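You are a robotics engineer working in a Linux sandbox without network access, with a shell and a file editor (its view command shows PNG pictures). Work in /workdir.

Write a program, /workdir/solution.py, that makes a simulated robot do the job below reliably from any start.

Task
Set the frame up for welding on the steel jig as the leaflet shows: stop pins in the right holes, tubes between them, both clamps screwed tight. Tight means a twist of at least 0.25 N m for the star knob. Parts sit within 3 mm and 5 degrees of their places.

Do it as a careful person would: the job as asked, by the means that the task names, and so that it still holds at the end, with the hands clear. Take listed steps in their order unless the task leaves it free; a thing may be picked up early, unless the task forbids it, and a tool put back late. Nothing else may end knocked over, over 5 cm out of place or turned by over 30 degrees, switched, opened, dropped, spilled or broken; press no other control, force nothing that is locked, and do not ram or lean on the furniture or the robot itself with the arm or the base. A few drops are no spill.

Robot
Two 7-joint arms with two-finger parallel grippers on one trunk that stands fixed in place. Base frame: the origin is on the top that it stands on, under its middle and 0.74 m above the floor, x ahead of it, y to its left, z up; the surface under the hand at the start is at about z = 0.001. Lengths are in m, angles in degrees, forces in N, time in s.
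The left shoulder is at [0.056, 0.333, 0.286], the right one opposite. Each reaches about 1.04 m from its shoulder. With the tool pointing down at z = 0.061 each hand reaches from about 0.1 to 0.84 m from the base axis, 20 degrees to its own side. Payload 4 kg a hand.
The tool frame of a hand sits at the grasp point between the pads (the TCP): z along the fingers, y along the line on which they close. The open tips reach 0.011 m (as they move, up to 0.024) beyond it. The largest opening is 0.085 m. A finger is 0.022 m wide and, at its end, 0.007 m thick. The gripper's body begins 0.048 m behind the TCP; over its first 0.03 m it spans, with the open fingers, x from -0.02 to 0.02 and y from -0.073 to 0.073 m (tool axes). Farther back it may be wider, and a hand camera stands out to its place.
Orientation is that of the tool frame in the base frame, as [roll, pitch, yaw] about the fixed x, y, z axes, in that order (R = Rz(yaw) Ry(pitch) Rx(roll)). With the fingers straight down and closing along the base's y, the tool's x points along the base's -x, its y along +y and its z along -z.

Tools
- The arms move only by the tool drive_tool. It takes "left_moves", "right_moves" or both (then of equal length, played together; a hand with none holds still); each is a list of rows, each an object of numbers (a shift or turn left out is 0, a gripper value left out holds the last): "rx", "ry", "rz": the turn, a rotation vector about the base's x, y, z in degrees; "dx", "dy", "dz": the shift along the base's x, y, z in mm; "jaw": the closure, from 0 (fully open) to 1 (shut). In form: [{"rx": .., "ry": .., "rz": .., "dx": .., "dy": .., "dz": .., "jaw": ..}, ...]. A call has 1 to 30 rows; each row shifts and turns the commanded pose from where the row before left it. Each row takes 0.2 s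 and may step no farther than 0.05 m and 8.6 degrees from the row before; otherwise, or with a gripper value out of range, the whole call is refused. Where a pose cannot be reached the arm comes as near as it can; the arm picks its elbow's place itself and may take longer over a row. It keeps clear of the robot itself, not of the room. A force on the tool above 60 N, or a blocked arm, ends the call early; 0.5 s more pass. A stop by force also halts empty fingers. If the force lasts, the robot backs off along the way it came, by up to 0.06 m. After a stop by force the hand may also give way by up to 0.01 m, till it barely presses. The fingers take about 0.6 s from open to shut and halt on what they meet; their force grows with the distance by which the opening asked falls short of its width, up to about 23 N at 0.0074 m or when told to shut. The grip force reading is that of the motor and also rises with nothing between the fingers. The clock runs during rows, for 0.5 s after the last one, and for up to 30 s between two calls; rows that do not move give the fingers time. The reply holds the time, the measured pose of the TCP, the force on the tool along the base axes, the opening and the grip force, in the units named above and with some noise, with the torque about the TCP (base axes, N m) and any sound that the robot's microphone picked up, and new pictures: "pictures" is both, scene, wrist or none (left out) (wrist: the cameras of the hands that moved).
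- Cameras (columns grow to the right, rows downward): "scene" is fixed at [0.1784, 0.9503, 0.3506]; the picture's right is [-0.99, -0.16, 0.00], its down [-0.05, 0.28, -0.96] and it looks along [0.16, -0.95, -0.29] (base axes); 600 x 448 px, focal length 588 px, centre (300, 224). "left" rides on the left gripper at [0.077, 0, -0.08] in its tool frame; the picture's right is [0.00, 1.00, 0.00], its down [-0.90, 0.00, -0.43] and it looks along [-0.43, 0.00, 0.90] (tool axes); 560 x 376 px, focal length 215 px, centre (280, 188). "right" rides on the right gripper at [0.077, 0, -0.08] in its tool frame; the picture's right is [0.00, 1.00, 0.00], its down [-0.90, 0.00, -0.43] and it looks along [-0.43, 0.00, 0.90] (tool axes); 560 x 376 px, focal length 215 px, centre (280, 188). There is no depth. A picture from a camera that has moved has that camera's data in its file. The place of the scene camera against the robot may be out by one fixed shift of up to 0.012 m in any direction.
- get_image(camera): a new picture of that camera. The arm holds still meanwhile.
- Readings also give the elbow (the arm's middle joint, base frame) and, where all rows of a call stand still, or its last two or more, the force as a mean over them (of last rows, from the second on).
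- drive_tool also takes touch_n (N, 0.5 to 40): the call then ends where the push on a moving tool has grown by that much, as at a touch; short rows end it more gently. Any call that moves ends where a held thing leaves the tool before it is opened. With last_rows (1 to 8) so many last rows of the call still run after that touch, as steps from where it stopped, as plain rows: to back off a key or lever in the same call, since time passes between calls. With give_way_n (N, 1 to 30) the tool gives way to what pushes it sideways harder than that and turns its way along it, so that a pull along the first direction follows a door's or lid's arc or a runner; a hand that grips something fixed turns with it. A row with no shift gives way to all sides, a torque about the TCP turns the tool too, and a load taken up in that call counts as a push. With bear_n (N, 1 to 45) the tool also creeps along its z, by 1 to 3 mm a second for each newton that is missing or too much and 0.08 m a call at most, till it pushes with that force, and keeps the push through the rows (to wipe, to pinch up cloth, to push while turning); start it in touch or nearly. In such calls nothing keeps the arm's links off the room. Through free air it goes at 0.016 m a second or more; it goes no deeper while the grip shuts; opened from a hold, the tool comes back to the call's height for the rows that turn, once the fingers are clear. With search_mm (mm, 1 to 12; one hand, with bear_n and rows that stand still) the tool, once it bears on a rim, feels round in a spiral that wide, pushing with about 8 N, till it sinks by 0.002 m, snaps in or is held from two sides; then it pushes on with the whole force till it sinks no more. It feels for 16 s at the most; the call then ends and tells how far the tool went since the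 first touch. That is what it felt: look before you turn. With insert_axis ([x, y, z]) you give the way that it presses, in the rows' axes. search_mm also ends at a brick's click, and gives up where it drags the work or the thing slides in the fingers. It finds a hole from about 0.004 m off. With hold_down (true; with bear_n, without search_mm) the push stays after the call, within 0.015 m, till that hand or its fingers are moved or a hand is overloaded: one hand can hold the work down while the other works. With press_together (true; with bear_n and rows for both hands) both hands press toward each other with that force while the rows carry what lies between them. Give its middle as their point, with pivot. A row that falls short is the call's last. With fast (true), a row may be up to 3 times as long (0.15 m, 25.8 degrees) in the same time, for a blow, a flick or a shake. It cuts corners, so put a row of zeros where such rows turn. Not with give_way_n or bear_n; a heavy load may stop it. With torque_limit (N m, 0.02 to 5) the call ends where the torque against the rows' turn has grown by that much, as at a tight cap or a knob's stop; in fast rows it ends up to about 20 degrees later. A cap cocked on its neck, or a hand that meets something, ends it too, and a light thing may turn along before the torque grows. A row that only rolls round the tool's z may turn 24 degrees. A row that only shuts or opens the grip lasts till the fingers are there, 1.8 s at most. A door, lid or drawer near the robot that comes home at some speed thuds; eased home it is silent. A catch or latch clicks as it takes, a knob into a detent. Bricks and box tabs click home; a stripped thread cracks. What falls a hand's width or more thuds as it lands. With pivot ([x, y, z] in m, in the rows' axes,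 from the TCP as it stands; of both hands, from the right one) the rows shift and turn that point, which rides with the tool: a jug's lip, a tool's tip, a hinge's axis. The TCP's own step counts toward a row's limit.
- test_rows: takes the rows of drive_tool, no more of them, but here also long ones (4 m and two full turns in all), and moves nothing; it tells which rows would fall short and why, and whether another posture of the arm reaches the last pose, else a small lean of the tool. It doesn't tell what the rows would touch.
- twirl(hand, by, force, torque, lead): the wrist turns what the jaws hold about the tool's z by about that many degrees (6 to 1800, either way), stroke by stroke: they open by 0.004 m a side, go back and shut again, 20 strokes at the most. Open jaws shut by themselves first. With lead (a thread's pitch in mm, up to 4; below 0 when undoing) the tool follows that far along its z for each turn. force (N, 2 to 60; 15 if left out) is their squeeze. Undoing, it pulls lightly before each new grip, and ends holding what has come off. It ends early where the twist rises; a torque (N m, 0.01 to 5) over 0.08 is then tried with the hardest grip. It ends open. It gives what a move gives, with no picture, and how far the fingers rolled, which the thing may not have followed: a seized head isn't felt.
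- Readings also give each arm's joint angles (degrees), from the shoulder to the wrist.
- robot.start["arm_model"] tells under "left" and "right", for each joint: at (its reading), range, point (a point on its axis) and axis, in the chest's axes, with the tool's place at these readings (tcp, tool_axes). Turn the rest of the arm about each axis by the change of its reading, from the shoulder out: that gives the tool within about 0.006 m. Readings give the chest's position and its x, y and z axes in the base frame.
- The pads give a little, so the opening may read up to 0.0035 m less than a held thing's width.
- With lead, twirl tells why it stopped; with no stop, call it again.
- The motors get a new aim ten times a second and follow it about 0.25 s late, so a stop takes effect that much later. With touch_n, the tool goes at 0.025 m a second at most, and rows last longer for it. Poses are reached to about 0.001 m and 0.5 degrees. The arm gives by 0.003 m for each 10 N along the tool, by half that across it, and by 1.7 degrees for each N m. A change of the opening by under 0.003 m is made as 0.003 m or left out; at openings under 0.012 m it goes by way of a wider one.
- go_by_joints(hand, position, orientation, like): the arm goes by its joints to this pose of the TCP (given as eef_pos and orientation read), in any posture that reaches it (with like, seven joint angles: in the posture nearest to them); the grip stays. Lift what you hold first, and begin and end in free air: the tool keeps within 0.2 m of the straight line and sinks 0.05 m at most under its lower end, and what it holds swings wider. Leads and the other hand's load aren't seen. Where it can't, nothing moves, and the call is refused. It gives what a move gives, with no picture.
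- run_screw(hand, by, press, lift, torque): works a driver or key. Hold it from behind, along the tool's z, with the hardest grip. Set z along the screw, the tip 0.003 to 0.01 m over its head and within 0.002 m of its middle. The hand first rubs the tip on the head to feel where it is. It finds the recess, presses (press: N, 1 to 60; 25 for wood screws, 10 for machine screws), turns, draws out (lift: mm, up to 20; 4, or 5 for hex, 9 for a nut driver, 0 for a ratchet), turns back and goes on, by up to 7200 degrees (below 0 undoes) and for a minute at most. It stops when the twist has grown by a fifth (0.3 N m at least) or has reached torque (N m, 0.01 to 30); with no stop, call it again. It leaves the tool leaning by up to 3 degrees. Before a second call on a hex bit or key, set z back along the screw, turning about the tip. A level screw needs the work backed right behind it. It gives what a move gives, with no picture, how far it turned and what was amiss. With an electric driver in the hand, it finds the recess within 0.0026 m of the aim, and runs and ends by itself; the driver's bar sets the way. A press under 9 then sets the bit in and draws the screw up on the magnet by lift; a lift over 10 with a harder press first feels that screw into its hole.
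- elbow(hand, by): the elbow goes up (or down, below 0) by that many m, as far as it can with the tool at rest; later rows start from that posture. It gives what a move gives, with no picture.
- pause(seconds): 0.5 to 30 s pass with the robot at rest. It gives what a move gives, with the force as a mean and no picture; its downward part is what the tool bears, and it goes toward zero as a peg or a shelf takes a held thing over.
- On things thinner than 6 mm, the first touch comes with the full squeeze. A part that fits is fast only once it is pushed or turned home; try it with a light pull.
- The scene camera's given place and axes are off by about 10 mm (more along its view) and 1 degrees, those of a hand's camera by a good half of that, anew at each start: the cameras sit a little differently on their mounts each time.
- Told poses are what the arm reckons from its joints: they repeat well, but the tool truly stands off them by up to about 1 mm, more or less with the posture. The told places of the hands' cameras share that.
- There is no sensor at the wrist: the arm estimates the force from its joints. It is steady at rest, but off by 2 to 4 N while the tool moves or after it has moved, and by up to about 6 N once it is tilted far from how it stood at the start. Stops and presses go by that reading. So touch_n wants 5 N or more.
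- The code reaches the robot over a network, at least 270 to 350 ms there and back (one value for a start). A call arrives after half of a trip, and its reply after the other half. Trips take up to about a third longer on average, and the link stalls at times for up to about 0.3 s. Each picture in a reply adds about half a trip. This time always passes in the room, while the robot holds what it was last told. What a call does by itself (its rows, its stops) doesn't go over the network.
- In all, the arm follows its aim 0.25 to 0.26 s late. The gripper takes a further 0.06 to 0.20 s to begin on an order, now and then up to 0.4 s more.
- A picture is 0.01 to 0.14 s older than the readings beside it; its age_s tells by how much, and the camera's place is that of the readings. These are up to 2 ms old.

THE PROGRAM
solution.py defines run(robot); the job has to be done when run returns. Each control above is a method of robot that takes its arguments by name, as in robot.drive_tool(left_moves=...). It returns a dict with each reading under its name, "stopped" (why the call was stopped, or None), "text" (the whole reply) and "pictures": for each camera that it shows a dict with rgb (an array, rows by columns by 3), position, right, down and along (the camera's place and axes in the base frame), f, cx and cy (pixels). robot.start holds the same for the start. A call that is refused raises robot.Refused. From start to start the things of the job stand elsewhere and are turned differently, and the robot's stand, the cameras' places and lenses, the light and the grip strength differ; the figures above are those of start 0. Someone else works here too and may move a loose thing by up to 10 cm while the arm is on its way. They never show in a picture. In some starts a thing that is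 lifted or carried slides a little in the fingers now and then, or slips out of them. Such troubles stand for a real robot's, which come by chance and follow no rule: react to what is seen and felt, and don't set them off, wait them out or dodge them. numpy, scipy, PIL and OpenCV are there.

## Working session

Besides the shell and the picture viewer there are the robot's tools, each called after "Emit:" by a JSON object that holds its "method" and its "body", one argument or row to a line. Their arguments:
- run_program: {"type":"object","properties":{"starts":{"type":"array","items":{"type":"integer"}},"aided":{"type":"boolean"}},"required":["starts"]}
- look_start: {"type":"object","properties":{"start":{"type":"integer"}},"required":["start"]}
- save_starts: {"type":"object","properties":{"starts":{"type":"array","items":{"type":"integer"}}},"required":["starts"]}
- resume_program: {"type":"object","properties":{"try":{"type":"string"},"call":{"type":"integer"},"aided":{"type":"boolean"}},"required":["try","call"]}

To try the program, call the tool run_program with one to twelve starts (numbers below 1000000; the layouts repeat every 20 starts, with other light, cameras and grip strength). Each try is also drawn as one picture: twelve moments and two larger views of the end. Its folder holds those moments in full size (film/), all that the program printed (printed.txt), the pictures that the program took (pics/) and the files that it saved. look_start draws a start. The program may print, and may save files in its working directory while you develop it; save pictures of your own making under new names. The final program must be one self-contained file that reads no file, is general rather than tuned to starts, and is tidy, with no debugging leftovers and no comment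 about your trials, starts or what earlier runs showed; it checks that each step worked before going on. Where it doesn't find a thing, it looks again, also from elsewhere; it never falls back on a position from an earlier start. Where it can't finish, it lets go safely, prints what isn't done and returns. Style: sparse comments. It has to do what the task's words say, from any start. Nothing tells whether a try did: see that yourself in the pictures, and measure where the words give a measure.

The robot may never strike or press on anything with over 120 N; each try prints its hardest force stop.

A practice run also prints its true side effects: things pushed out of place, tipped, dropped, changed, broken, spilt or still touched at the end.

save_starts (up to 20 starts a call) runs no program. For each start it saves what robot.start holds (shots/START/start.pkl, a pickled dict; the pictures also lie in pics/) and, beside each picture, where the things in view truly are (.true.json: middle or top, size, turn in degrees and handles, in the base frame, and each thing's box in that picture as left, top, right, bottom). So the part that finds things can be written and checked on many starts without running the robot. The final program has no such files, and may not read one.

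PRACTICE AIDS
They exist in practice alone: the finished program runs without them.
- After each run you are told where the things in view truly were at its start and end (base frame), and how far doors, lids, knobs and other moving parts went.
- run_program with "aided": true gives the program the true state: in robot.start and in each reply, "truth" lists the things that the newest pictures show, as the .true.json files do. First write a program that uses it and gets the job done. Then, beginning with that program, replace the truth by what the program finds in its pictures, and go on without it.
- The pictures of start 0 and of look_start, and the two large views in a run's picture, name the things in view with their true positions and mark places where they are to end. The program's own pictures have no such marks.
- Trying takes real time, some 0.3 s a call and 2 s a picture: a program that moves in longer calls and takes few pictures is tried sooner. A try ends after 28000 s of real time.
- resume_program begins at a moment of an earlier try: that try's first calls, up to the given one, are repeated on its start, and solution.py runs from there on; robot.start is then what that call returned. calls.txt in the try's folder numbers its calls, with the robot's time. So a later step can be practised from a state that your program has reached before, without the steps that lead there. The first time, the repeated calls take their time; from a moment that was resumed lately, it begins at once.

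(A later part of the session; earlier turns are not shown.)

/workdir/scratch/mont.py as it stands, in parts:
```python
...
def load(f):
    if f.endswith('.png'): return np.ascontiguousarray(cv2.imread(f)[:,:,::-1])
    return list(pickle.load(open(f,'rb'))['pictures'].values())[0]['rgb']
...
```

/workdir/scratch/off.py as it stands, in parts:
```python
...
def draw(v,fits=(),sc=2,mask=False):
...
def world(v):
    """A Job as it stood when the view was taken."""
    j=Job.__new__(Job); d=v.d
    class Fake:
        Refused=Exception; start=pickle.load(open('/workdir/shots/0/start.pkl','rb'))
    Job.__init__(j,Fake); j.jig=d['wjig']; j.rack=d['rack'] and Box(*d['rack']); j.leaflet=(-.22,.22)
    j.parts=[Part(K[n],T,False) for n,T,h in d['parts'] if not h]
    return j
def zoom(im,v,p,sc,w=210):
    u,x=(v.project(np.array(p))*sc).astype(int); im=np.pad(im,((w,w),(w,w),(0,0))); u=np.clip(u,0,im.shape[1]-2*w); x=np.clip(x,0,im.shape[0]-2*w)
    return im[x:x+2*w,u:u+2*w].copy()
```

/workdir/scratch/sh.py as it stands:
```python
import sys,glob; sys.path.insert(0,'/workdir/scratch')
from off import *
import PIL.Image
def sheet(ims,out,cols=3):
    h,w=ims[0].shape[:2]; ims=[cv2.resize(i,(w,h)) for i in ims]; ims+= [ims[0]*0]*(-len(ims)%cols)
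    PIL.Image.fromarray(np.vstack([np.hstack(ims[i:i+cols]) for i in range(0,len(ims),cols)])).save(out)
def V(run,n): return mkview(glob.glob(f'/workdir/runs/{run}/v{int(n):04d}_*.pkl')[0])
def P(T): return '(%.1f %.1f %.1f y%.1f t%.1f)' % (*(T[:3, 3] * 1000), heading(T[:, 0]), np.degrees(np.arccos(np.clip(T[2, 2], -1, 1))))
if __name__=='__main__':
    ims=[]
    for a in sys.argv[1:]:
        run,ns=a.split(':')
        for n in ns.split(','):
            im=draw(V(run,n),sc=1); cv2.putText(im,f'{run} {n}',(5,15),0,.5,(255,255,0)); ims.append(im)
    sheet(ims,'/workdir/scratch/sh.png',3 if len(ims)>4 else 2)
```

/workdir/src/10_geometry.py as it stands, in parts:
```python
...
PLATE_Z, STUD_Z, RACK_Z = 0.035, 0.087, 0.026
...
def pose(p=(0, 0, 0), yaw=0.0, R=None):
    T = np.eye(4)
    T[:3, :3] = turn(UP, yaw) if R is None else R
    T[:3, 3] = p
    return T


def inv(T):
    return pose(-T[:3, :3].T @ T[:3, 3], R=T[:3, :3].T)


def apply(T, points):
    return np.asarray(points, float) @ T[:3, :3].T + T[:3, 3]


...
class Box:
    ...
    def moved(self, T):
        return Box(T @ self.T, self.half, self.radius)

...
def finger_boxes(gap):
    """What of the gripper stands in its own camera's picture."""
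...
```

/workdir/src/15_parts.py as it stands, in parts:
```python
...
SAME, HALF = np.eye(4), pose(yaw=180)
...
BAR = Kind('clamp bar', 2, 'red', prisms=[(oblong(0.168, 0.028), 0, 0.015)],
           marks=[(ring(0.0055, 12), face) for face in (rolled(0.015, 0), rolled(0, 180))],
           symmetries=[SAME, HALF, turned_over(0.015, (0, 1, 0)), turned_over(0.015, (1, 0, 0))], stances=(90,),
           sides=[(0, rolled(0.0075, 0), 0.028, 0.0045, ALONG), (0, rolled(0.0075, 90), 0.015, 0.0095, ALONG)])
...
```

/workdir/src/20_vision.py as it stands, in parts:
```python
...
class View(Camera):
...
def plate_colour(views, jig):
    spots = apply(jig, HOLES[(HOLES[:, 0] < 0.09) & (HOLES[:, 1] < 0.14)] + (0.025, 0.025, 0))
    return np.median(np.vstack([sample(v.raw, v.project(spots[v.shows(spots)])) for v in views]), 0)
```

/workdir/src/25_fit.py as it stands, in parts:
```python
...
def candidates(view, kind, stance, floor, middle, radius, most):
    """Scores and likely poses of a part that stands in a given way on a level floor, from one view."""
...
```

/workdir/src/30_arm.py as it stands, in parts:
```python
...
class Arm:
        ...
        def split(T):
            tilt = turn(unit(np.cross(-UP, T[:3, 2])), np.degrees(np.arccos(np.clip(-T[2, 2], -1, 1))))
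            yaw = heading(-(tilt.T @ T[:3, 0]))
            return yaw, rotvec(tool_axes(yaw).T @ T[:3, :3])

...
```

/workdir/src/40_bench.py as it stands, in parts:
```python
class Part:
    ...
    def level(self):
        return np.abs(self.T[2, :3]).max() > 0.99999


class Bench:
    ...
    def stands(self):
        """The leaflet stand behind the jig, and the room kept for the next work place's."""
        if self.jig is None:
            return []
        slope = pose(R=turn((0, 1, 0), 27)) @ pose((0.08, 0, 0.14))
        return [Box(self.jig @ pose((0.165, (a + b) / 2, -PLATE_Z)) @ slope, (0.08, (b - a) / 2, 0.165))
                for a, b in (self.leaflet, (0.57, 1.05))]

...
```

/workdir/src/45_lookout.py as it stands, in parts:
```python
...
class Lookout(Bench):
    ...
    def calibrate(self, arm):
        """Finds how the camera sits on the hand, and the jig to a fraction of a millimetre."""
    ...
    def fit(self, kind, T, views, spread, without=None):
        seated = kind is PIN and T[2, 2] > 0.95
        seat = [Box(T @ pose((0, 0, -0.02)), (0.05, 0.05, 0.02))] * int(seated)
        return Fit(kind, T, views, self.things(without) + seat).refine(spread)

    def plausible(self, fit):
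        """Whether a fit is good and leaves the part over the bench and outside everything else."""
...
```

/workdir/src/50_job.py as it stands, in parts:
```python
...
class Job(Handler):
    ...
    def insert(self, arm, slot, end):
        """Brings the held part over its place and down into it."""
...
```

```bash
cd /workdir && cat > scratch/pics.py <<'EOF'
import sys,cv2,numpy as np,glob,PIL.Image
run=sys.argv[1]; ims=[]
for n in sys.argv[2].split(','):
    f=glob.glob(f'/workdir/runs/{run}/pics/{int(n):03d}_*.png')[0]
    im=(255*(np.asarray(PIL.Image.open(f).convert('RGB'))/255)**.8).astype(np.uint8); cv2.putText(im,f.split('/')[-1],(5,15),0,.5,(255,255,0)); ims.append(im)
cols=3; ims+=[ims[0]*0]*(-len(ims)%cols)
PIL.Image.fromarray(np.vstack([np.hstack(ims[i:i+cols]) for i in range(0,len(ims),cols)])).save('/workdir/scratch/sh.png')
EOF
python3 scratch/pics.py 024_start5154 70,81,93,97,105,470,482,485,488,491,494,498; python3 - <<'EOF'
import json,glob
for n in (70,81,93,97,105,440,443,447,451,454,457,462,467,470,482,485,488,491,494,498,502,506,509,513):
    f=glob.glob(f'/workdir/runs/024_start5154/pics/{n:03d}_*.json')[0]; print(n,json.load(open(f))['position'])
EOF
```

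```text
70 [0.4376, -0.2685, 0.3692]
81 [0.2014, -0.179, 0.36]
93 [0.203, 0.0391, 0.3681]
97 [0.2076, 0.3214, 0.3686]
105 [0.4535, 0.4691, 0.2195]
440 [0.4368, 0.6988, 0.1915]
443 [0.3202, 0.705, 0.2982]
447 [0.4739, 0.7065, 0.3458]
451 [0.2466, 0.6938, 0.2674]
454 [0.4656, 0.5211, 0.3456]
457 [0.2437, 0.6757, 0.2622]
462 [0.3758, 0.096, 0.2806]
467 [0.2586, 0.6854, 0.1922]
470 [0.2495, 0.6879, 0.1708]
482 [0.4509, 0.6839, 0.1775]
485 [0.3206, 0.699, 0.2977]
488 [0.4937, 0.7111, 0.2583]
491 [0.4674, 0.7187, 0.3459]
494 [0.25, 0.635, 0.2678]
498 [0.4579, 0.5338, 0.3461]
502 [0.2949, 0.7231, 0.2546]
506 [0.2161, 0.7735, 0.3597]
509 [0.3663, 0.5783, 0.2639]
513 [0.1535, 0.6107, 0.3602]
```

View /workdir/scratch/sh.png

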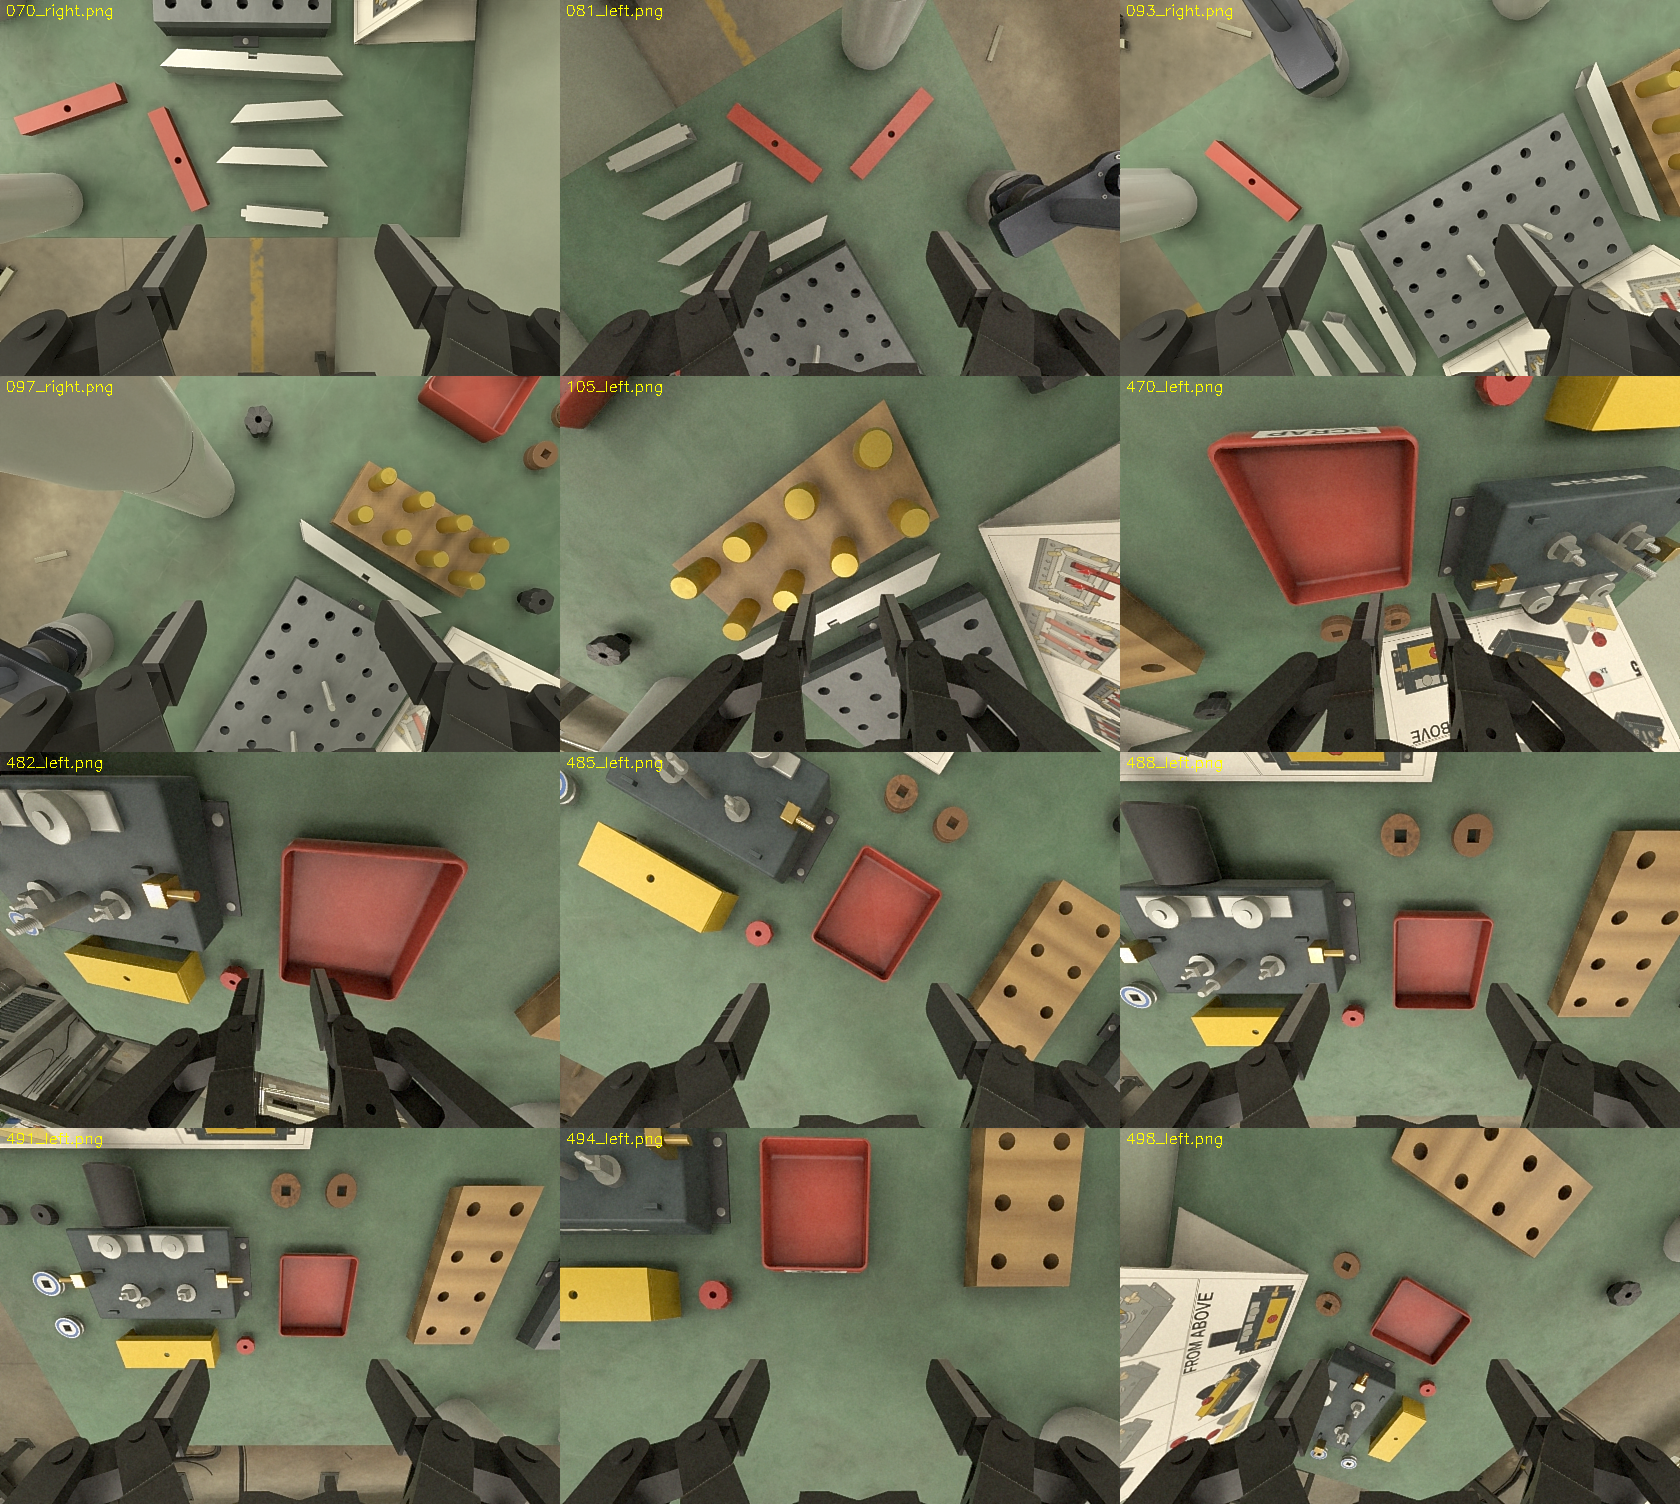

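```bash
cd /workdir && python3 scratch/pics.py 024_start5154 56,60,437,440,443,447; python3 - <<'EOF'
import json,glob
for n in (40,44,49,53,56,60,418,423,426,437,440):
    f=glob.glob(f'/workdir/runs/024_start5154/pics/{n:03d}_*.json')[0]; print(n,json.load(open(f))['position'])
EOF
cat src/30_arm.py | sed -n 1,140p
```

```text
40 [0.342, 0.1789, 0.2796]
44 [0.4278, 0.3458, 0.2297]
49 [0.2947, -0.1441, 0.3193]
53 [0.407, -0.1485, 0.2297]
56 [0.3721, 0.1143, 0.2793]
60 [0.3504, 0.476, 0.36]
418 [0.3017, -0.3346, 0.1909]
423 [0.3017, -0.3337, 0.1056]
426 [0.4578, 0.1549, 0.2094]
437 [0.4569, 0.156, 0.2557]
440 [0.4368, 0.6988, 0.1915]


class Trouble(Exception):
    """A step did not go as planned and may be tried again."""


class Stuck(Exception):
    """The job cannot go on."""


class Arm:
    UPPER, FORE, HAND = 0.4208, 0.3143, 0.3097
    FULL = 0.085

    def __init__(self, link, name):
        self.link, self.name = link, name
        self.side = 1 if name == 'left' else -1
        model, picture = link.reply['arm_model'][name], link.reply['pictures'][name]
        self.foot = np.r_[np.add(link.reply['chest position'], model['point'][0])[:2], 0]
        self.shoulder = self.foot + UP * link.reply['chest position'][2]
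        self.aim = self.at
        self.held = self.grasp = self.width = self.jig = self.view = None
        axes = Rotation.from_matrix(np.c_[picture['right'], picture['down'], picture['along']])
        self.eye = inv(self.at) @ pose(picture['position'], R=axes.as_matrix())
        self.focal, self.centre = picture['f'], np.array([picture['cx'], picture['cy']]) - 0.5
        self.size = np.array(np.shape(picture['rgb'])[1::-1])
        self.white = np.full(3, 100.0)

    def read(self, what):
        return self.link.reply[f'{self.name}_{what}']

    @property
    def at(self):
        R = Rotation.from_euler('xyz', self.read('orientation'), degrees=True).as_matrix()
        return pose(self.read('eef_pos'), R=R)

    @property
    def gap(self):
        return self.read('finger_gap')

    @property
    def lost_hold(self):
        return self.held is not None and self.gap < self.width - 0.01

    def links(self):
        T = self.at
        joints = [self.shoulder, np.array(self.read('elbow')), apply(T, (0, 0, -self.HAND)), apply(T, (0, 0, -0.05))]
        return [Box.rod(a, b, r) for a, b, r in zip(joints, joints[1:], (0.06, 0.06, 0.09))]

    def posture(self, T):
        """The right-handed joint angles for a pose with the elbow straight up, and the arm's stretch."""
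        z = T[:3, 2]
        span = T[:3, 3] - self.HAND * z - self.shoulder
        stretch = np.linalg.norm(span)
        out = unit(span * (1, 1, 0))
        across = np.cross(UP, out)
        at_shoulder = (self.UPPER ** 2 + stretch ** 2 - self.FORE ** 2) / (2 * self.UPPER * stretch)
        at_elbow = (stretch ** 2 - self.UPPER ** 2 - self.FORE ** 2) / (2 * self.UPPER * self.FORE)
        lift = np.arccos(span[2] / stretch) - np.arccos(np.clip(at_shoulder, -1, 1))
        flex = np.arccos(np.clip(at_elbow, -1, 1))
        fore = np.sin(lift + flex) * out + np.cos(lift + flex) * UP
        hinge = np.cross(fore, z)
        hinge = unit(hinge * np.sign(hinge @ across + 0.15) + 0.05 * across)
        swing = np.arctan2(np.cross(across, hinge) @ fore, across @ hinge)
        bend = np.arctan2(np.cross(fore, z) @ hinge, fore @ z)
        roll = np.arctan2(hinge @ T[:3, 0], -hinge @ T[:3, 1])
        return np.degrees([np.arctan2(out[1], out[0]), lift, 0, flex, -swing, bend, roll]), stretch

    def strain(self, T):
        """How awkward a pose is; infinite when it is out of reach."""
        (azimuth, lift, _, _, swing, bend, roll), stretch = self.posture(T)
        apart_by = np.linalg.norm((apply(T, (0, 0, -self.HAND)) - self.link.other(self).shoulder)[:2])
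        if (not 0.25 < stretch < 0.728 or lift < 0 or apart_by < 0.18 or not -94 < self.side * azimuth < 165
                or max(abs(bend), abs(swing)) > 112 or abs(roll) > 165):
            return np.inf
        return (max(0.28 - stretch, 0) * 20 + max(stretch - 0.62, 0) * 15 + max(12 - lift, 0) / 8
                + max(abs(roll) - 115, 0) / 20 + max(abs(swing) - 45, 0) / 40 + max(0.26 - apart_by, 0) * 15
                + max(-self.side * azimuth - 80, 0) / 12)

    def roll(self):
        """The present wrist roll, on the side of its stop where the last joint really is."""
        joint = -self.side * self.read('joint angles')[6]
        return joint + wrap(self.posture(self.aim)[0][6] - joint)

    def swivel(self):
        return abs(self.read('joint angles')[2])

    def route(self, A, B, height, roll, pace=1.0):
        """Poses from A up to a height, across and down to B that keep the wrist off its stop."""
        def split(T):
            tilt = turn(unit(np.cross(-UP, T[:3, 2])), np.degrees(np.arccos(np.clip(-T[2, 2], -1, 1))))
            yaw = heading(-(tilt.T @ T[:3, 0]))
            return yaw, rotvec(tool_axes(yaw).T @ T[:3, :3])

        (yaw_a, tilt_a), (yaw_b, tilt_b) = split(A), split(B)
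        a, b = (T[:2, 3] - self.foot[:2] for T in (A, B))
        swing, lengths = heading(b) - heading(a), np.linalg.norm([a, b], axis=1)
        best = np.inf, None
        for spin in wrap(yaw_b - yaw_a) + np.array([0, 360, -360]):
            across = []
            for s in np.linspace(0, 1, 3 + int(max(np.linalg.norm(b - a) / 0.045, abs(spin) / 16, abs(swing) / 12))):
                xy, turned = a + s * (b - a), s ** pace if pace >= 1 else 1 - (1 - s) ** (1 / pace)
                radius = max(np.linalg.norm(xy), min(np.interp(s, (0, 1), lengths), 0.36))
                angle = heading(xy) if abs(swing) < 120 else heading(a) + s * swing
                tilt = Rotation.from_rotvec(tilt_a + turned * (tilt_b - tilt_a), degrees=True).as_matrix()
                z = max(height, np.interp(s, (0, 1), (A[2, 3], B[2, 3])))
                p = self.foot + turn(UP, angle) @ (radius, 0, z)
                across.append(pose(p, R=tool_axes(yaw_a + turned * spin) @ tilt))
            end = abs(np.unwrap([roll] + [self.posture(T)[0][6] for T in across], period=360)[-1])
            if end < best[0]:
                best = end, across + [B]
            if end < 180:
                break
        return best[1]

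    def rows(self, path, step, angle):
        """Rows of at most step m and angle degrees that follow the path."""
        poses, rows = [self.aim, *path], []
        for A, B in zip(poses, poses[1:]):
            shift, spin = B[:3, 3] - A[:3, 3], rotvec(B[:3, :3] @ A[:3, :3].T)
            n = int(np.ceil(max(np.linalg.norm(shift) / step, np.linalg.norm(spin) / angle) - 1e-4))
            rows += [np.r_[shift * 1000, spin] / max(n, 1)] * n
        return rows or [np.zeros(6)]

    def spelled(self, rows, gap=None):
        moves = [dict(zip(('dx', 'dy', 'dz', 'rx', 'ry', 'rz'), map(float, row))) for row in rows]
        if gap is not None:
            moves[0]['jaw'] = float(np.clip(1 - gap / self.FULL, 0, 1))
        return {f'{self.name}_moves': moves}

    def reaches(self, path):
        keep = np.unique(np.linspace(0, len(path) - 1, 30).round().astype(int))
        rows = self.rows([path[i] for i in keep], 9, 180)
        try:
            return 'short' not in self.link.robot.test_rows(**self.spelled(rows))['text']
        except self.link.robot.Refused:
            return False

    def move(self, path, step=0.048, gap=None, **options):
        """Follows a path; tells whether it ended early, at a touch."""
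```

View /workdir/scratch/sh.png

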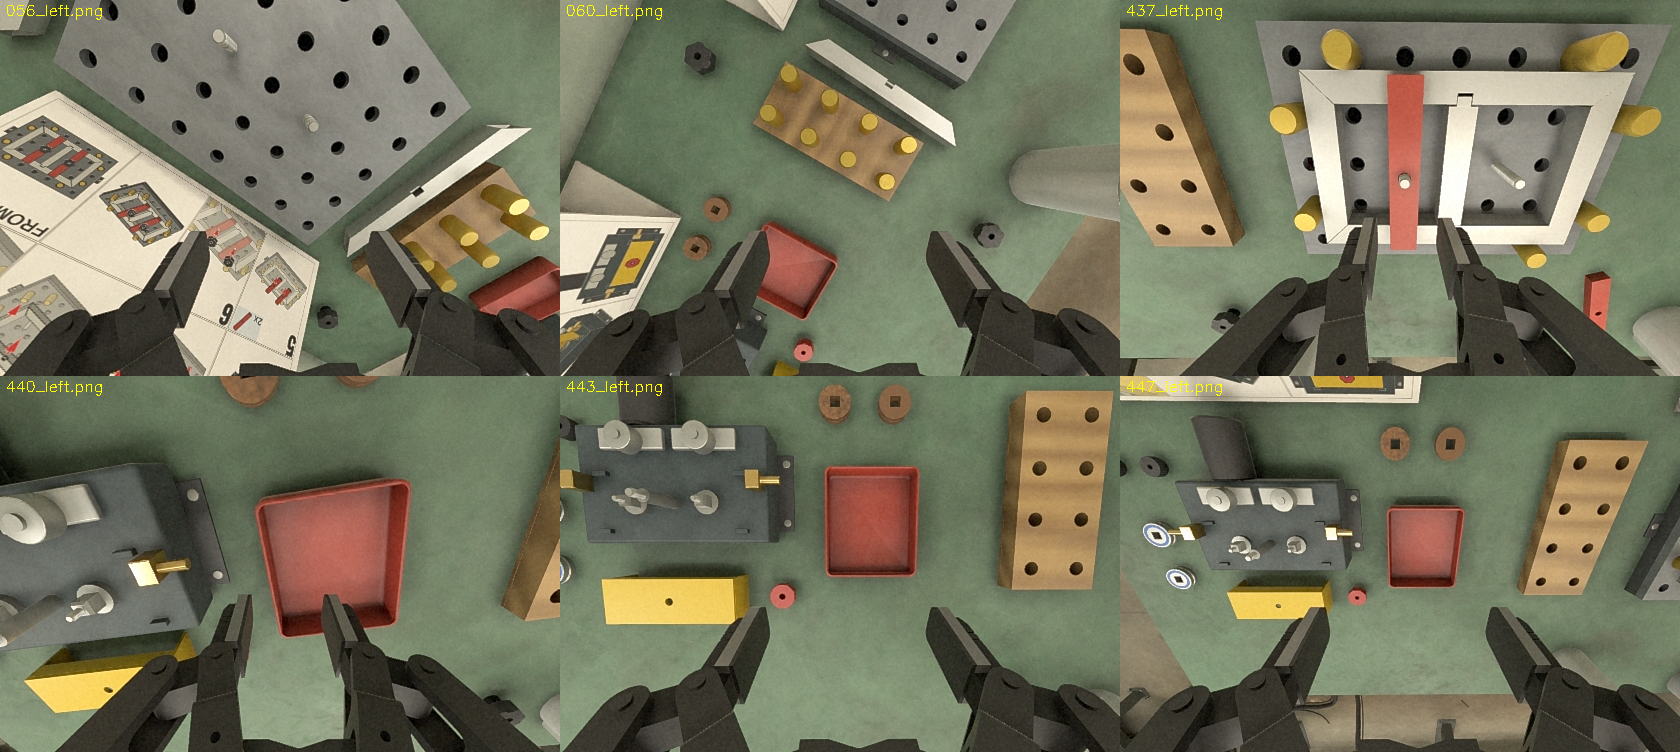

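```bash
cd /workdir && cat > scratch/tray.py <<'EOF'
import sys; sys.path.insert(0,'/workdir/scratch')
from sh import *
ref=V('023_start1454',47)
def rawview(run,n):
    f=glob.glob(f'/workdir/runs/{run}/pics/{int(n):03d}_*.png')[0]; d=json.load(open(f[:-3]+'json'))
    rgb=np.asarray(PIL.Image.open(f).convert('RGB'))
    cam=pose(d['position'],R=Rotation.from_matrix(np.c_[d['right'],d['down'],d['along']]).as_matrix())
    arm=types.SimpleNamespace(at=cam@inv(ref.d['eye']),gap=.085,eye=ref.d['eye'],name='left',white=WH,focal=d['f'],centre=np.array([d['cx'],d['cy']])-.5,size=np.array([560,376]),jig=ref.d['jig'])
    return View(arm,dict(rgb=rgb),[])
WH=np.full(3,100.)
vs=[rawview('024_start5154',n) for n in (40,44,49,53,56)]
WH=plate_colour(vs,ref.d['jig']); print(WH)
if __name__=='__main__':
    j=world(ref); j.parts=[]; j.rack=None; j.outline=np.array([[[0,0]],[[0,300]],[[300,300]],[[300,0]]],np.int32)
    ims=[]
    for n,st in ((60,(0,.33)),(97,(-.2,.25)),(70,(.05,-.33)),(81,(-.2,-.33))):
        v=rawview('024_start5154',n); m=apply(j.jig,(*st,-PLATE_Z)); fits=[]
        for sc,T in candidates(v,BAR,SAME,0,m,.27,6):
            for _ in range(4):
                f=j.fit(BAR,T,[v],BAR.level(3)); print(n,'%.2f'%sc,P(f.T),'sh%.2f m%.2f ag%.2f ti%.2f'%(f.shown,f.match,f.agreement,f.tint),j.plausible(f))
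            fits.append((f,(0,255,255)))
        ims.append(draw(v,fits,sc=2))
    sheet(ims[:2],'/workdir/scratch/sh.png',2)
EOF
python3 scratch/tray.py
```

```text
[110.023 107.578  97.5  ]
60 0.40 (356.2 697.2 0.0 y97.9 t0.0) sh1.00 m0.50 ag0.32 ti0.67 False
60 0.40 (356.2 697.3 0.0 y97.9 t0.0) sh1.00 m0.51 ag0.33 ti0.67 False
60 0.40 (356.3 697.1 -0.0 y98.1 t0.0) sh1.00 m0.49 ag0.32 ti0.67 False
60 0.40 (356.3 697.2 -0.0 y98.1 t0.0) sh1.00 m0.49 ag0.32 ti0.67 False
60 0.39 (358.1 628.9 -0.0 y176.1 t0.0) sh1.00 m0.42 ag0.26 ti0.69 False
60 0.39 (358.1 628.8 0.0 y176.2 t0.0) sh1.00 m0.43 ag0.26 ti0.69 False
60 0.39 (358.1 628.9 -0.0 y176.1 t0.0) sh1.00 m0.43 ag0.26 ti0.69 False
60 0.39 (358.1 628.9 -0.0 y176.1 t0.0) sh1.00 m0.43 ag0.26 ti0.69 False
60 0.37 (277.1 693.9 0.0 y109.6 t0.0) sh1.00 m0.55 ag0.46 ti0.70 False
60 0.37 (276.7 694.1 -0.0 y109.5 t0.0) sh1.00 m0.58 ag0.49 ti0.70 False
60 0.37 (277.1 693.9 0.0 y109.5 t0.0) sh1.00 m0.55 ag0.46 ti0.70 False
60 0.37 (276.6 694.2 0.0 y109.6 t0.0) sh1.00 m0.58 ag0.50 ti0.70 False
60 0.34 (301.1 651.0 0.0 y97.3 t0.0) sh1.00 m0.35 ag0.20 ti0.65 False
60 0.34 (301.0 651.0 0.0 y97.3 t0.0) sh1.00 m0.36 ag0.20 ti0.65 False
60 0.34 (301.0 651.0 0.0 y97.1 t0.0) sh1.00 m0.34 ag0.18 ti0.65 False
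60 0.34 (301.0 651.0 -0.0 y97.1 t0.0) sh1.00 m0.34 ag0.18 ti0.65 False
60 0.34 (288.5 650.1 0.0 y89.9 t0.0) sh1.00 m0.49 ag0.31 ti0.64 False
60 0.34 (288.5 650.1 0.0 y89.8 t0.0) sh1.00 m0.49 ag0.31 ti0.64 False
60 0.34 (288.5 650.1 -0.0 y89.8 t0.0) sh1.00 m0.49 ag0.31 ti0.64 False
60 0.34 (288.5 650.1 -0.0 y89.9 t0.0) sh1.00 m0.48 ag0.31 ti0.64 False
60 0.32 (308.4 690.8 -0.0 y73.8 t0.0) sh1.00 m0.39 ag0.27 ti0.68 False
60 0.32 (309.3 692.2 -0.0 y74.9 t0.0) sh1.00 m0.36 ag0.25 ti0.67 False
60 0.32 (307.5 692.6 -0.0 y76.7 t0.0) sh1.00 m0.42 ag0.29 ti0.61 False
60 0.32 (306.7 691.3 0.0 y75.7 t0.0) sh1.00 m0.46 ag0.29 ti0.69 False
97 0.35 (363.4 631.5 0.0 y174.2 t0.0) sh1.00 m0.40 ag0.20 ti0.56 False
97 0.35 (363.3 631.6 0.0 y171.8 t0.0) sh1.00 m0.39 ag0.19 ti0.58 False
97 0.35 (363.1 630.7 -0.0 y171.1 t0.0) sh1.00 m0.36 ag0.18 ti0.56 False
97 0.35 (363.1 630.8 0.0 y171.1 t0.0) sh1.00 m0.36 ag0.18 ti0.56 False
97 0.27 (333.9 632.8 -0.0 y10.1 t0.0) sh1.00 m0.35 ag0.17 ti0.61 False
97 0.27 (333.8 632.8 -0.0 y10.0 t0.0) sh1.00 m0.34 ag0.17 ti0.62 False
97 0.27 (333.5 632.7 0.0 y9.9 t0.0) sh1.00 m0.35 ag0.17 ti0.61 False
97 0.27 (330.7 629.7 0.0 y9.2 t0.0) sh1.00 m0.34 ag0.17 ti0.52 False
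70 0.93 (272.9 -258.2 -0.0 y111.9 t0.0) sh1.00 m0.85 ag0.43 ti0.96 False
70 0.93 (272.9 -258.2 0.0 y111.9 t0.0) sh1.00 m0.85 ag0.43 ti0.96 False
70 0.93 (272.9 -258.2 0.0 y111.9 t0.0) sh1.00 m0.85 ag0.43 ti0.96 False
70 0.93 (272.9 -258.2 -0.0 y111.9 t0.0) sh1.00 m0.85 ag0.43 ti0.96 False
70 0.36 (290.2 -300.9 -0.0 y112.1 t0.0) sh1.00 m0.45 ag0.23 ti0.67 False
70 0.36 (292.1 -305.9 0.0 y111.9 t0.0) sh1.00 m0.50 ag0.25 ti0.60 False
70 0.36 (292.0 -305.7 0.0 y111.9 t0.0) sh1.00 m0.50 ag0.25 ti0.61 False
70 0.36 (292.1 -305.8 -0.0 y111.9 t0.0) sh1.00 m0.50 ag0.25 ti0.60 False
70 0.31 (252.5 -207.9 0.0 y112.1 t0.0) sh1.00 m0.38 ag0.19 ti0.64 False
70 0.31 (252.5 -207.9 0.0 y112.1 t0.0) sh1.00 m0.38 ag0.19 ti0.64 False
70 0.31 (252.7 -208.2 0.0 y112.1 t0.0) sh1.00 m0.39 ag0.19 ti0.64 False
70 0.31 (252.5 -207.9 -0.0 y112.1 t0.0) sh1.00 m0.38 ag0.19 ti0.64 False
70 0.27 (178.6 -178.3 0.0 y173.0 t0.0) sh1.00 m0.42 ag0.34 ti0.56 False
70 0.27 (178.4 -178.3 -0.0 y172.8 t0.0) sh1.00 m0.40 ag0.32 ti0.56 False
70 0.27 (178.6 -178.2 0.0 y173.0 t0.0) sh1.00 m0.42 ag0.33 ti0.55 False
70 0.27 (178.4 -178.3 0.0 y172.9 t0.0) sh1.00 m0.42 ag0.33 ti0.56 False
70 0.24 (176.9 -149.6 0.0 y18.3 t0.0) sh1.00 m0.42 ag0.27 ti0.51 False
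70 0.24 (177.0 -149.6 -0.0 y18.2 t0.0) sh1.00 m0.42 ag0.27 ti0.51 False
70 0.24 (177.0 -149.6 0.0 y18.2 t0.0) sh1.00 m0.43 ag0.27 ti0.51 False
70 0.24 (177.0 -149.6 0.0 y18.2 t0.0) sh1.00 m0.42 ag0.27 ti0.51 False
70 0.24 (176.5 -149.8 -0.0 y18.2 t0.0) sh1.00 m0.43 ag0.27 ti0.51 False
70 0.24 (176.5 -149.8 0.0 y18.2 t0.0) sh1.00 m0.43 ag0.27 ti0.51 False
70 0.24 (176.5 -149.8 -0.0 y18.2 t0.0) sh1.00 m0.43 ag0.27 ti0.51 False
70 0.24 (176.5 -149.7 -0.0 y18.3 t0.0) sh1.00 m0.43 ag0.27 ti0.51 False
81 0.93 (270.1 -261.6 -0.0 y112.0 t0.0) sh1.00 m1.00 ag1.00 ti0.96 True
81 0.93 (270.1 -261.6 -0.0 y112.0 t0.0) sh1.00 m1.00 ag1.00 ti0.96 True
81 0.93 (270.1 -261.6 0.0 y112.0 t0.0) sh1.00 m1.00 ag1.00 ti0.96 True
81 0.93 (270.2 -261.6 0.0 y112.0 t0.0) sh1.00 m1.00 ag1.00 ti0.96 True
81 0.88 (103.8 -182.6 -0.0 y18.7 t0.0) sh1.00 m1.00 ag1.00 ti0.95 True
81 0.88 (103.8 -182.6 0.0 y18.7 t0.0) sh1.00 m1.00 ag1.00 ti0.95 True
81 0.88 (103.8 -182.6 -0.0 y18.7 t0.0) sh1.00 m1.00 ag1.00 ti0.95 True
81 0.88 (103.8 -182.6 -0.0 y18.7 t0.0) sh1.00 m1.00 ag1.00 ti0.95 True
81 0.27 (178.9 -157.1 0.0 y18.9 t0.0) sh1.00 m0.54 ag0.44 ti0.48 False
81 0.27 (178.9 -157.1 -0.0 y18.9 t0.0) sh1.00 m0.54 ag0.44 ti0.48 False
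81 0.27 (179.0 -157.2 -0.0 y18.8 t0.0) sh1.00 m0.54 ag0.44 ti0.48 False
81 0.27 (179.0 -157.1 0.0 y18.9 t0.0) sh1.00 m0.54 ag0.44 ti0.48 False
81 0.25 (40.9 -203.9 -0.0 y18.8 t0.0) sh1.00 m0.41 ag0.21 ti0.56 False
81 0.25 (44.8 -202.5 0.0 y18.6 t0.0) sh1.00 m0.42 ag0.22 ti0.57 False
81 0.25 (40.9 -203.9 -0.0 y18.8 t0.0) sh1.00 m0.41 ag0.21 ti0.56 False
81 0.25 (44.8 -202.6 -0.0 y18.7 t0.0) sh1.00 m0.42 ag0.22 ti0.57 False
81 0.23 (240.5 -187.9 0.0 y112.0 t0.0) sh1.00 m0.51 ag0.32 ti0.51 False
81 0.23 (240.5 -188.0 -0.0 y112.0 t0.0) sh1.00 m0.52 ag0.32 ti0.51 False
81 0.23 (240.5 -188.0 0.0 y112.0 t0.0) sh1.00 m0.52 ag0.32 ti0.51 False
81 0.23 (240.5 -187.9 -0.0 y111.9 t0.0) sh1.00 m0.51 ag0.32 ti0.51 False
81 0.22 (177.8 -189.9 -0.0 y170.8 t0.0) sh1.00 m0.36 ag0.29 ti0.55 False
81 0.22 (177.7 -190.1 0.0 y170.7 t0.0) sh1.00 m0.37 ag0.30 ti0.56 False
81 0.22 (178.1 -190.7 -0.0 y170.3 t0.0) sh1.00 m0.36 ag0.29 ti0.56 False
81 0.22 (177.1 -188.9 -0.0 y171.0 t0.0) sh1.00 m0.38 ag0.32 ti0.52 False
```

```bash
cd /workdir && cat > scratch/tray.py <<'EOF'
import sys; sys.path.insert(0,'/workdir/scratch')
from sh import *
ref=V('023_start1454',47)
ARMS={n:types.SimpleNamespace(name=n,eye=ref.d['eye'],white=np.full(3,100.),gap=.085,size=np.array([560,376]),jig=ref.d['jig']) for n in ('left','right')}
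EYE0=pose((0.077,0,-0.08),R=Rotation.from_matrix(np.c_[[0,1,0],[-.9,0,-.43],[-.43,0,.9]]).as_matrix())
def rawview(run,n,gap=.085):
    f=glob.glob(f'/workdir/runs/{run}/pics/{int(n):03d}_*.png')[0]; d=json.load(open(f[:-3]+'json'))
    rgb=np.asarray(PIL.Image.open(f).convert('RGB')); arm=ARMS[f.split('_')[-1][:-4]]
    cam=pose(d['position'],R=Rotation.from_matrix(np.c_[d['right'],d['down'],d['along']]).as_matrix())
    arm.at=cam@inv(EYE0); arm.focal=d['f']; arm.centre=np.array([d['cx'],d['cy']])-.5; arm.gap=gap
    return View(arm,dict(rgb=rgb),[])
for name,ns in (('left',(40,44,49,53,56)),('right',(13,17,23,26,30))):
    a=ARMS[name]; a.eye=EYE0
    vs=[rawview('024_start5154',n) for n in ns]
    a.eye,a.jig,good=calibrate(vs,EYE0,ref.d['jig']); a.white=plate_colour(vs,a.jig); print(name,good,P(a.jig),a.white)
j=world(ref); j.parts=[]; j.rack=None; j.outline=np.array([[[0,0]],[[0,300]],[[300,300]],[[300,0]]],np.int32)
if __name__=='__main__':
    ims=[]
    for n,st in ((60,(0,.33)),(97,(-.2,.25))):
        v=rawview('024_start5154',n); m=apply(j.jig,(*st,-PLATE_Z)); fits=[]
        for sc,T in candidates(v,BAR,SAME,0,m,.27,6):
            fs=[j.fit(BAR,T,[v],BAR.level(3)) for _ in range(10)]; f=max(fs,key=lambda f:f.agreement)
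            print(n,'%.2f'%sc,P(f.T),'sh%.2f m%.2f ag%.2f ti%.2f'%(f.shown,f.match,f.agreement,f.tint),j.plausible(f),np.round([f.agreement for f in fs],2))
            if f.agreement>.45: fits.append((f,(0,255,255)))
        ims.append(zoom(draw(v,fits,sc=4),v,(.32,.66,0),4,330))
    sheet(ims[:2],'/workdir/scratch/sh.png',2)
EOF
python3 scratch/tray.py
```

```text
left True (380.3 105.8 35.0 y0.1 t0.0) [111.75  108.781  99.686]
right True (381.2 105.4 35.0 y0.0 t0.0) [126.094 126.094 113.908]
60 0.42 (360.6 701.0 0.0 y179.4 t0.0) sh1.00 m0.59 ag0.39 ti0.94 False [0.38 0.38 0.37 0.38 0.39 0.37 0.38 0.38 0.37 0.37]
60 0.40 (360.8 631.8 0.0 y178.7 t0.0) sh1.00 m0.50 ag0.32 ti0.74 False [0.31 0.21 0.22 0.23 0.21 0.23 0.29 0.21 0.31 0.32]
60 0.36 (279.0 694.5 -0.0 y109.6 t0.0) sh1.00 m0.55 ag0.47 ti0.69 False [0.44 0.46 0.46 0.45 0.47 0.46 0.45 0.45 0.46 0.47]
60 0.35 (301.8 651.1 -0.0 y96.0 t0.0) sh1.00 m0.39 ag0.28 ti0.65 False [0.28 0.21 0.26 0.23 0.2  0.24 0.28 0.26 0.22 0.25]
60 0.35 (374.5 628.6 -0.0 y177.3 t0.0) sh1.00 m0.37 ag0.23 ti0.66 False [0.17 0.17 0.2  0.19 0.23 0.19 0.18 0.2  0.18 0.2 ]
60 0.34 (290.8 650.5 -0.0 y89.8 t0.0) sh1.00 m0.50 ag0.29 ti0.64 False [0.29 0.29 0.29 0.29 0.29 0.29 0.29 0.29 0.29 0.29]
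97 0.48 (361.3 616.5 0.0 y-179.9 t0.0) sh1.00 m0.51 ag0.26 ti0.52 False [0.16 0.16 0.17 0.17 0.26 0.16 0.25 0.26 0.17 0.25]
97 0.39 (335.2 629.3 -0.0 y-0.1 t0.0) sh0.80 m0.38 ag0.19 ti0.82 False [0.18 0.18 0.18 0.18 0.18 0.18 0.16 0.19 0.19 0.18]
```

```bash
cd /workdir && cat > scratch/tray2.py <<'EOF'
import sys; sys.path.insert(0,'/workdir/scratch')
from tray import *
v=rawview('024_start5154',60); m=apply(j.jig,(0,.33,-PLATE_Z)); print(P(v.tool))
for scr in ([],j.stands()):
    v.screens=scr+[box.moved(v.tool) for box in finger_boxes(.085)]
    fits=[]
    for sc,T in candidates(v,BAR,SAME,0,m,.27,6):
        fs=[j.fit(BAR,T,[v],BAR.level(3)) for _ in range(10)]; f=max(fs,key=lambda f:f.agreement)
        print('%.2f'%sc,P(f.T),'sh%.2f m%.2f ag%.2f ti%.2f'%(f.shown,f.match,f.agreement,f.tint),j.plausible(f),np.round([f.agreement for f in fs],2))
        if abs(f.T[1,3]-.7)<.01 and f.T[0,3]>.33: fits.append((f,(0,255,255)))
# sweep along that wall
for x in np.arange(.30,.40,.008):
    f=j.fit(BAR,pose((x,.700,0),180),[v],BAR.level(3)); print(P(f.T),'sh%.2f m%.2f ag%.2f ti%.2f'%(f.shown,f.match,f.agreement,f.tint))
sheet([zoom(draw(v,fits,sc=4,mask=True),v,(.32,.66,0),4,330)],'/workdir/scratch/sh.png',1)
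EOF
python3 scratch/tray2.py; grep -n "def finger_boxes" -A14 src/10_geometry.py; python3 -c "
import json
for n in (440,):
    print(json.load(open(f'/workdir/runs/024_start5154/pics/{n}_left.json')))"
```

```text
left True (380.3 105.8 35.0 y0.1 t0.0) [111.75  108.781  99.686]
right True (381.2 105.4 35.0 y0.0 t0.0) [126.094 126.094 113.908]
(328.2 515.2 258.5 y-60.2 t160.0)
0.42 (360.6 701.0 0.0 y179.4 t0.0) sh1.00 m0.59 ag0.39 ti0.94 False [0.38 0.38 0.37 0.38 0.39 0.37 0.38 0.38 0.37 0.37]
0.40 (360.8 631.8 0.0 y178.7 t0.0) sh1.00 m0.50 ag0.32 ti0.74 False [0.31 0.21 0.22 0.23 0.21 0.23 0.29 0.21 0.31 0.32]
0.36 (279.0 694.5 -0.0 y109.6 t0.0) sh1.00 m0.55 ag0.47 ti0.69 False [0.44 0.46 0.46 0.45 0.47 0.46 0.45 0.45 0.46 0.47]
0.35 (301.8 651.1 -0.0 y96.0 t0.0) sh1.00 m0.39 ag0.28 ti0.65 False [0.28 0.21 0.26 0.23 0.2  0.24 0.28 0.26 0.22 0.25]
0.35 (374.5 628.6 -0.0 y177.3 t0.0) sh1.00 m0.37 ag0.23 ti0.66 False [0.17 0.17 0.2  0.19 0.23 0.19 0.18 0.2  0.18 0.2 ]
0.34 (290.8 650.5 -0.0 y89.8 t0.0) sh1.00 m0.50 ag0.29 ti0.64 False [0.29 0.29 0.29 0.29 0.29 0.29 0.29 0.29 0.29 0.29]
0.42 (360.8 701.3 -0.0 y179.6 t0.0) sh1.00 m0.58 ag0.38 ti0.94 False [0.37 0.37 0.37 0.37 0.37 0.37 0.37 0.37 0.38 0.37]
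0.40 (358.2 632.1 -0.0 y175.8 t0.0) sh1.00 m0.46 ag0.32 ti0.76 False [0.31 0.24 0.22 0.22 0.32 0.31 0.32 0.24 0.21 0.24]
0.36 (279.1 694.5 -0.0 y109.6 t0.0) sh1.00 m0.54 ag0.46 ti0.69 False [0.46 0.45 0.44 0.44 0.44 0.45 0.44 0.44 0.46 0.44]
0.35 (302.2 651.1 0.0 y95.9 t0.0) sh1.00 m0.39 ag0.29 ti0.65 False [0.28 0.26 0.26 0.25 0.26 0.29 0.28 0.23 0.23 0.28]
0.35 (374.7 628.5 -0.0 y177.3 t0.0) sh1.00 m0.36 ag0.22 ti0.66 False [0.2  0.2  0.17 0.17 0.18 0.2  0.19 0.17 0.18 0.22]
0.34 (290.8 650.5 -0.0 y89.8 t0.0) sh1.00 m0.50 ag0.29 ti0.64 False [0.29 0.29 0.29 0.29 0.29 0.29 0.29 0.29 0.29 0.29]
(302.6 720.4 0.0 y-179.8 t0.0) sh0.80 m0.55 ag0.33 ti0.56
(302.6 720.3 -0.0 y-179.6 t0.0) sh0.80 m0.54 ag0.33 ti0.56
(316.2 720.6 0.0 y-179.7 t0.0) sh0.80 m0.60 ag0.51 ti0.57
(336.7 701.5 -0.0 y179.7 t0.0) sh0.80 m0.35 ag0.24 ti0.73
(338.5 701.7 0.0 y-179.5 t0.0) sh0.80 m0.39 ag0.31 ti0.73
(357.4 701.7 0.0 y-179.7 t0.0) sh0.80 m0.61 ag0.41 ti0.94
(357.5 701.8 -0.0 y-179.6 t0.0) sh0.80 m0.61 ag0.41 ti0.94
(360.8 711.8 0.0 y172.9 t0.0) sh0.80 m0.68 ag0.53 ti0.94
(360.8 712.0 -0.0 y173.0 t0.0) sh0.80 m0.70 ag0.56 ti0.94
(360.9 716.0 -0.0 y176.2 t0.0) sh0.80 m0.60 ag0.54 ti0.94
(372.9 702.6 0.0 y-178.7 t0.0) sh1.00 m0.54 ag0.27 ti0.89
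(373.5 700.2 -0.0 y178.3 t0.0) sh1.00 m0.52 ag0.26 ti0.80
(391.3 719.3 0.0 y178.5 t0.0) sh0.80 m0.61 ag0.51 ti0.76
157:def finger_boxes(gap):
158-    """What of the gripper stands in its own camera's picture."""
159-    tip, y = tip_reach(gap), gap / 2
160-    boxes = [Box(pose((0, 0, -0.075)), (0.022, 0.04, 0.022))]
161-    for side in (1, -1):
162-        knuckle, root = np.array([0, side * (y + 0.011), tip - 0.04]), np.array([0, side * 0.016, -0.07])
163-        z = unit(knuckle - root)
164-        link = pose((knuckle + root) / 2, R=np.c_[(1, 0, 0), np.cross(z, (1, 0, 0)), z])
165-        boxes += [Box(pose((0, side * (y + 0.0045), tip - 0.019)), (0.012, 0.0045, 0.02)),
166-                  Box(pose((0, side * (y + 0.012), tip - 0.033)), (0.009, 0.008, 0.016)),
167-                  Box(pose((0, side * (y + 0.026), tip - 0.062)), (0.015, 0.02, 0.022)),
168-                  Box(link, (0.02, 0.006, np.linalg.norm(knuckle - root) / 2))]
169-    return boxes
{'position': [0.4368, 0.6988, 0.1915], 'right': [-0.1538, -0.9881, -0.0004], 'down': [-0.8913, 0.1386, 0.4317], 'along': [-0.4265, 0.0666, -0.902], 'f': 215.0, 'cx': 280.0, 'cy': 188.0, 'age_s': 0.021}
```

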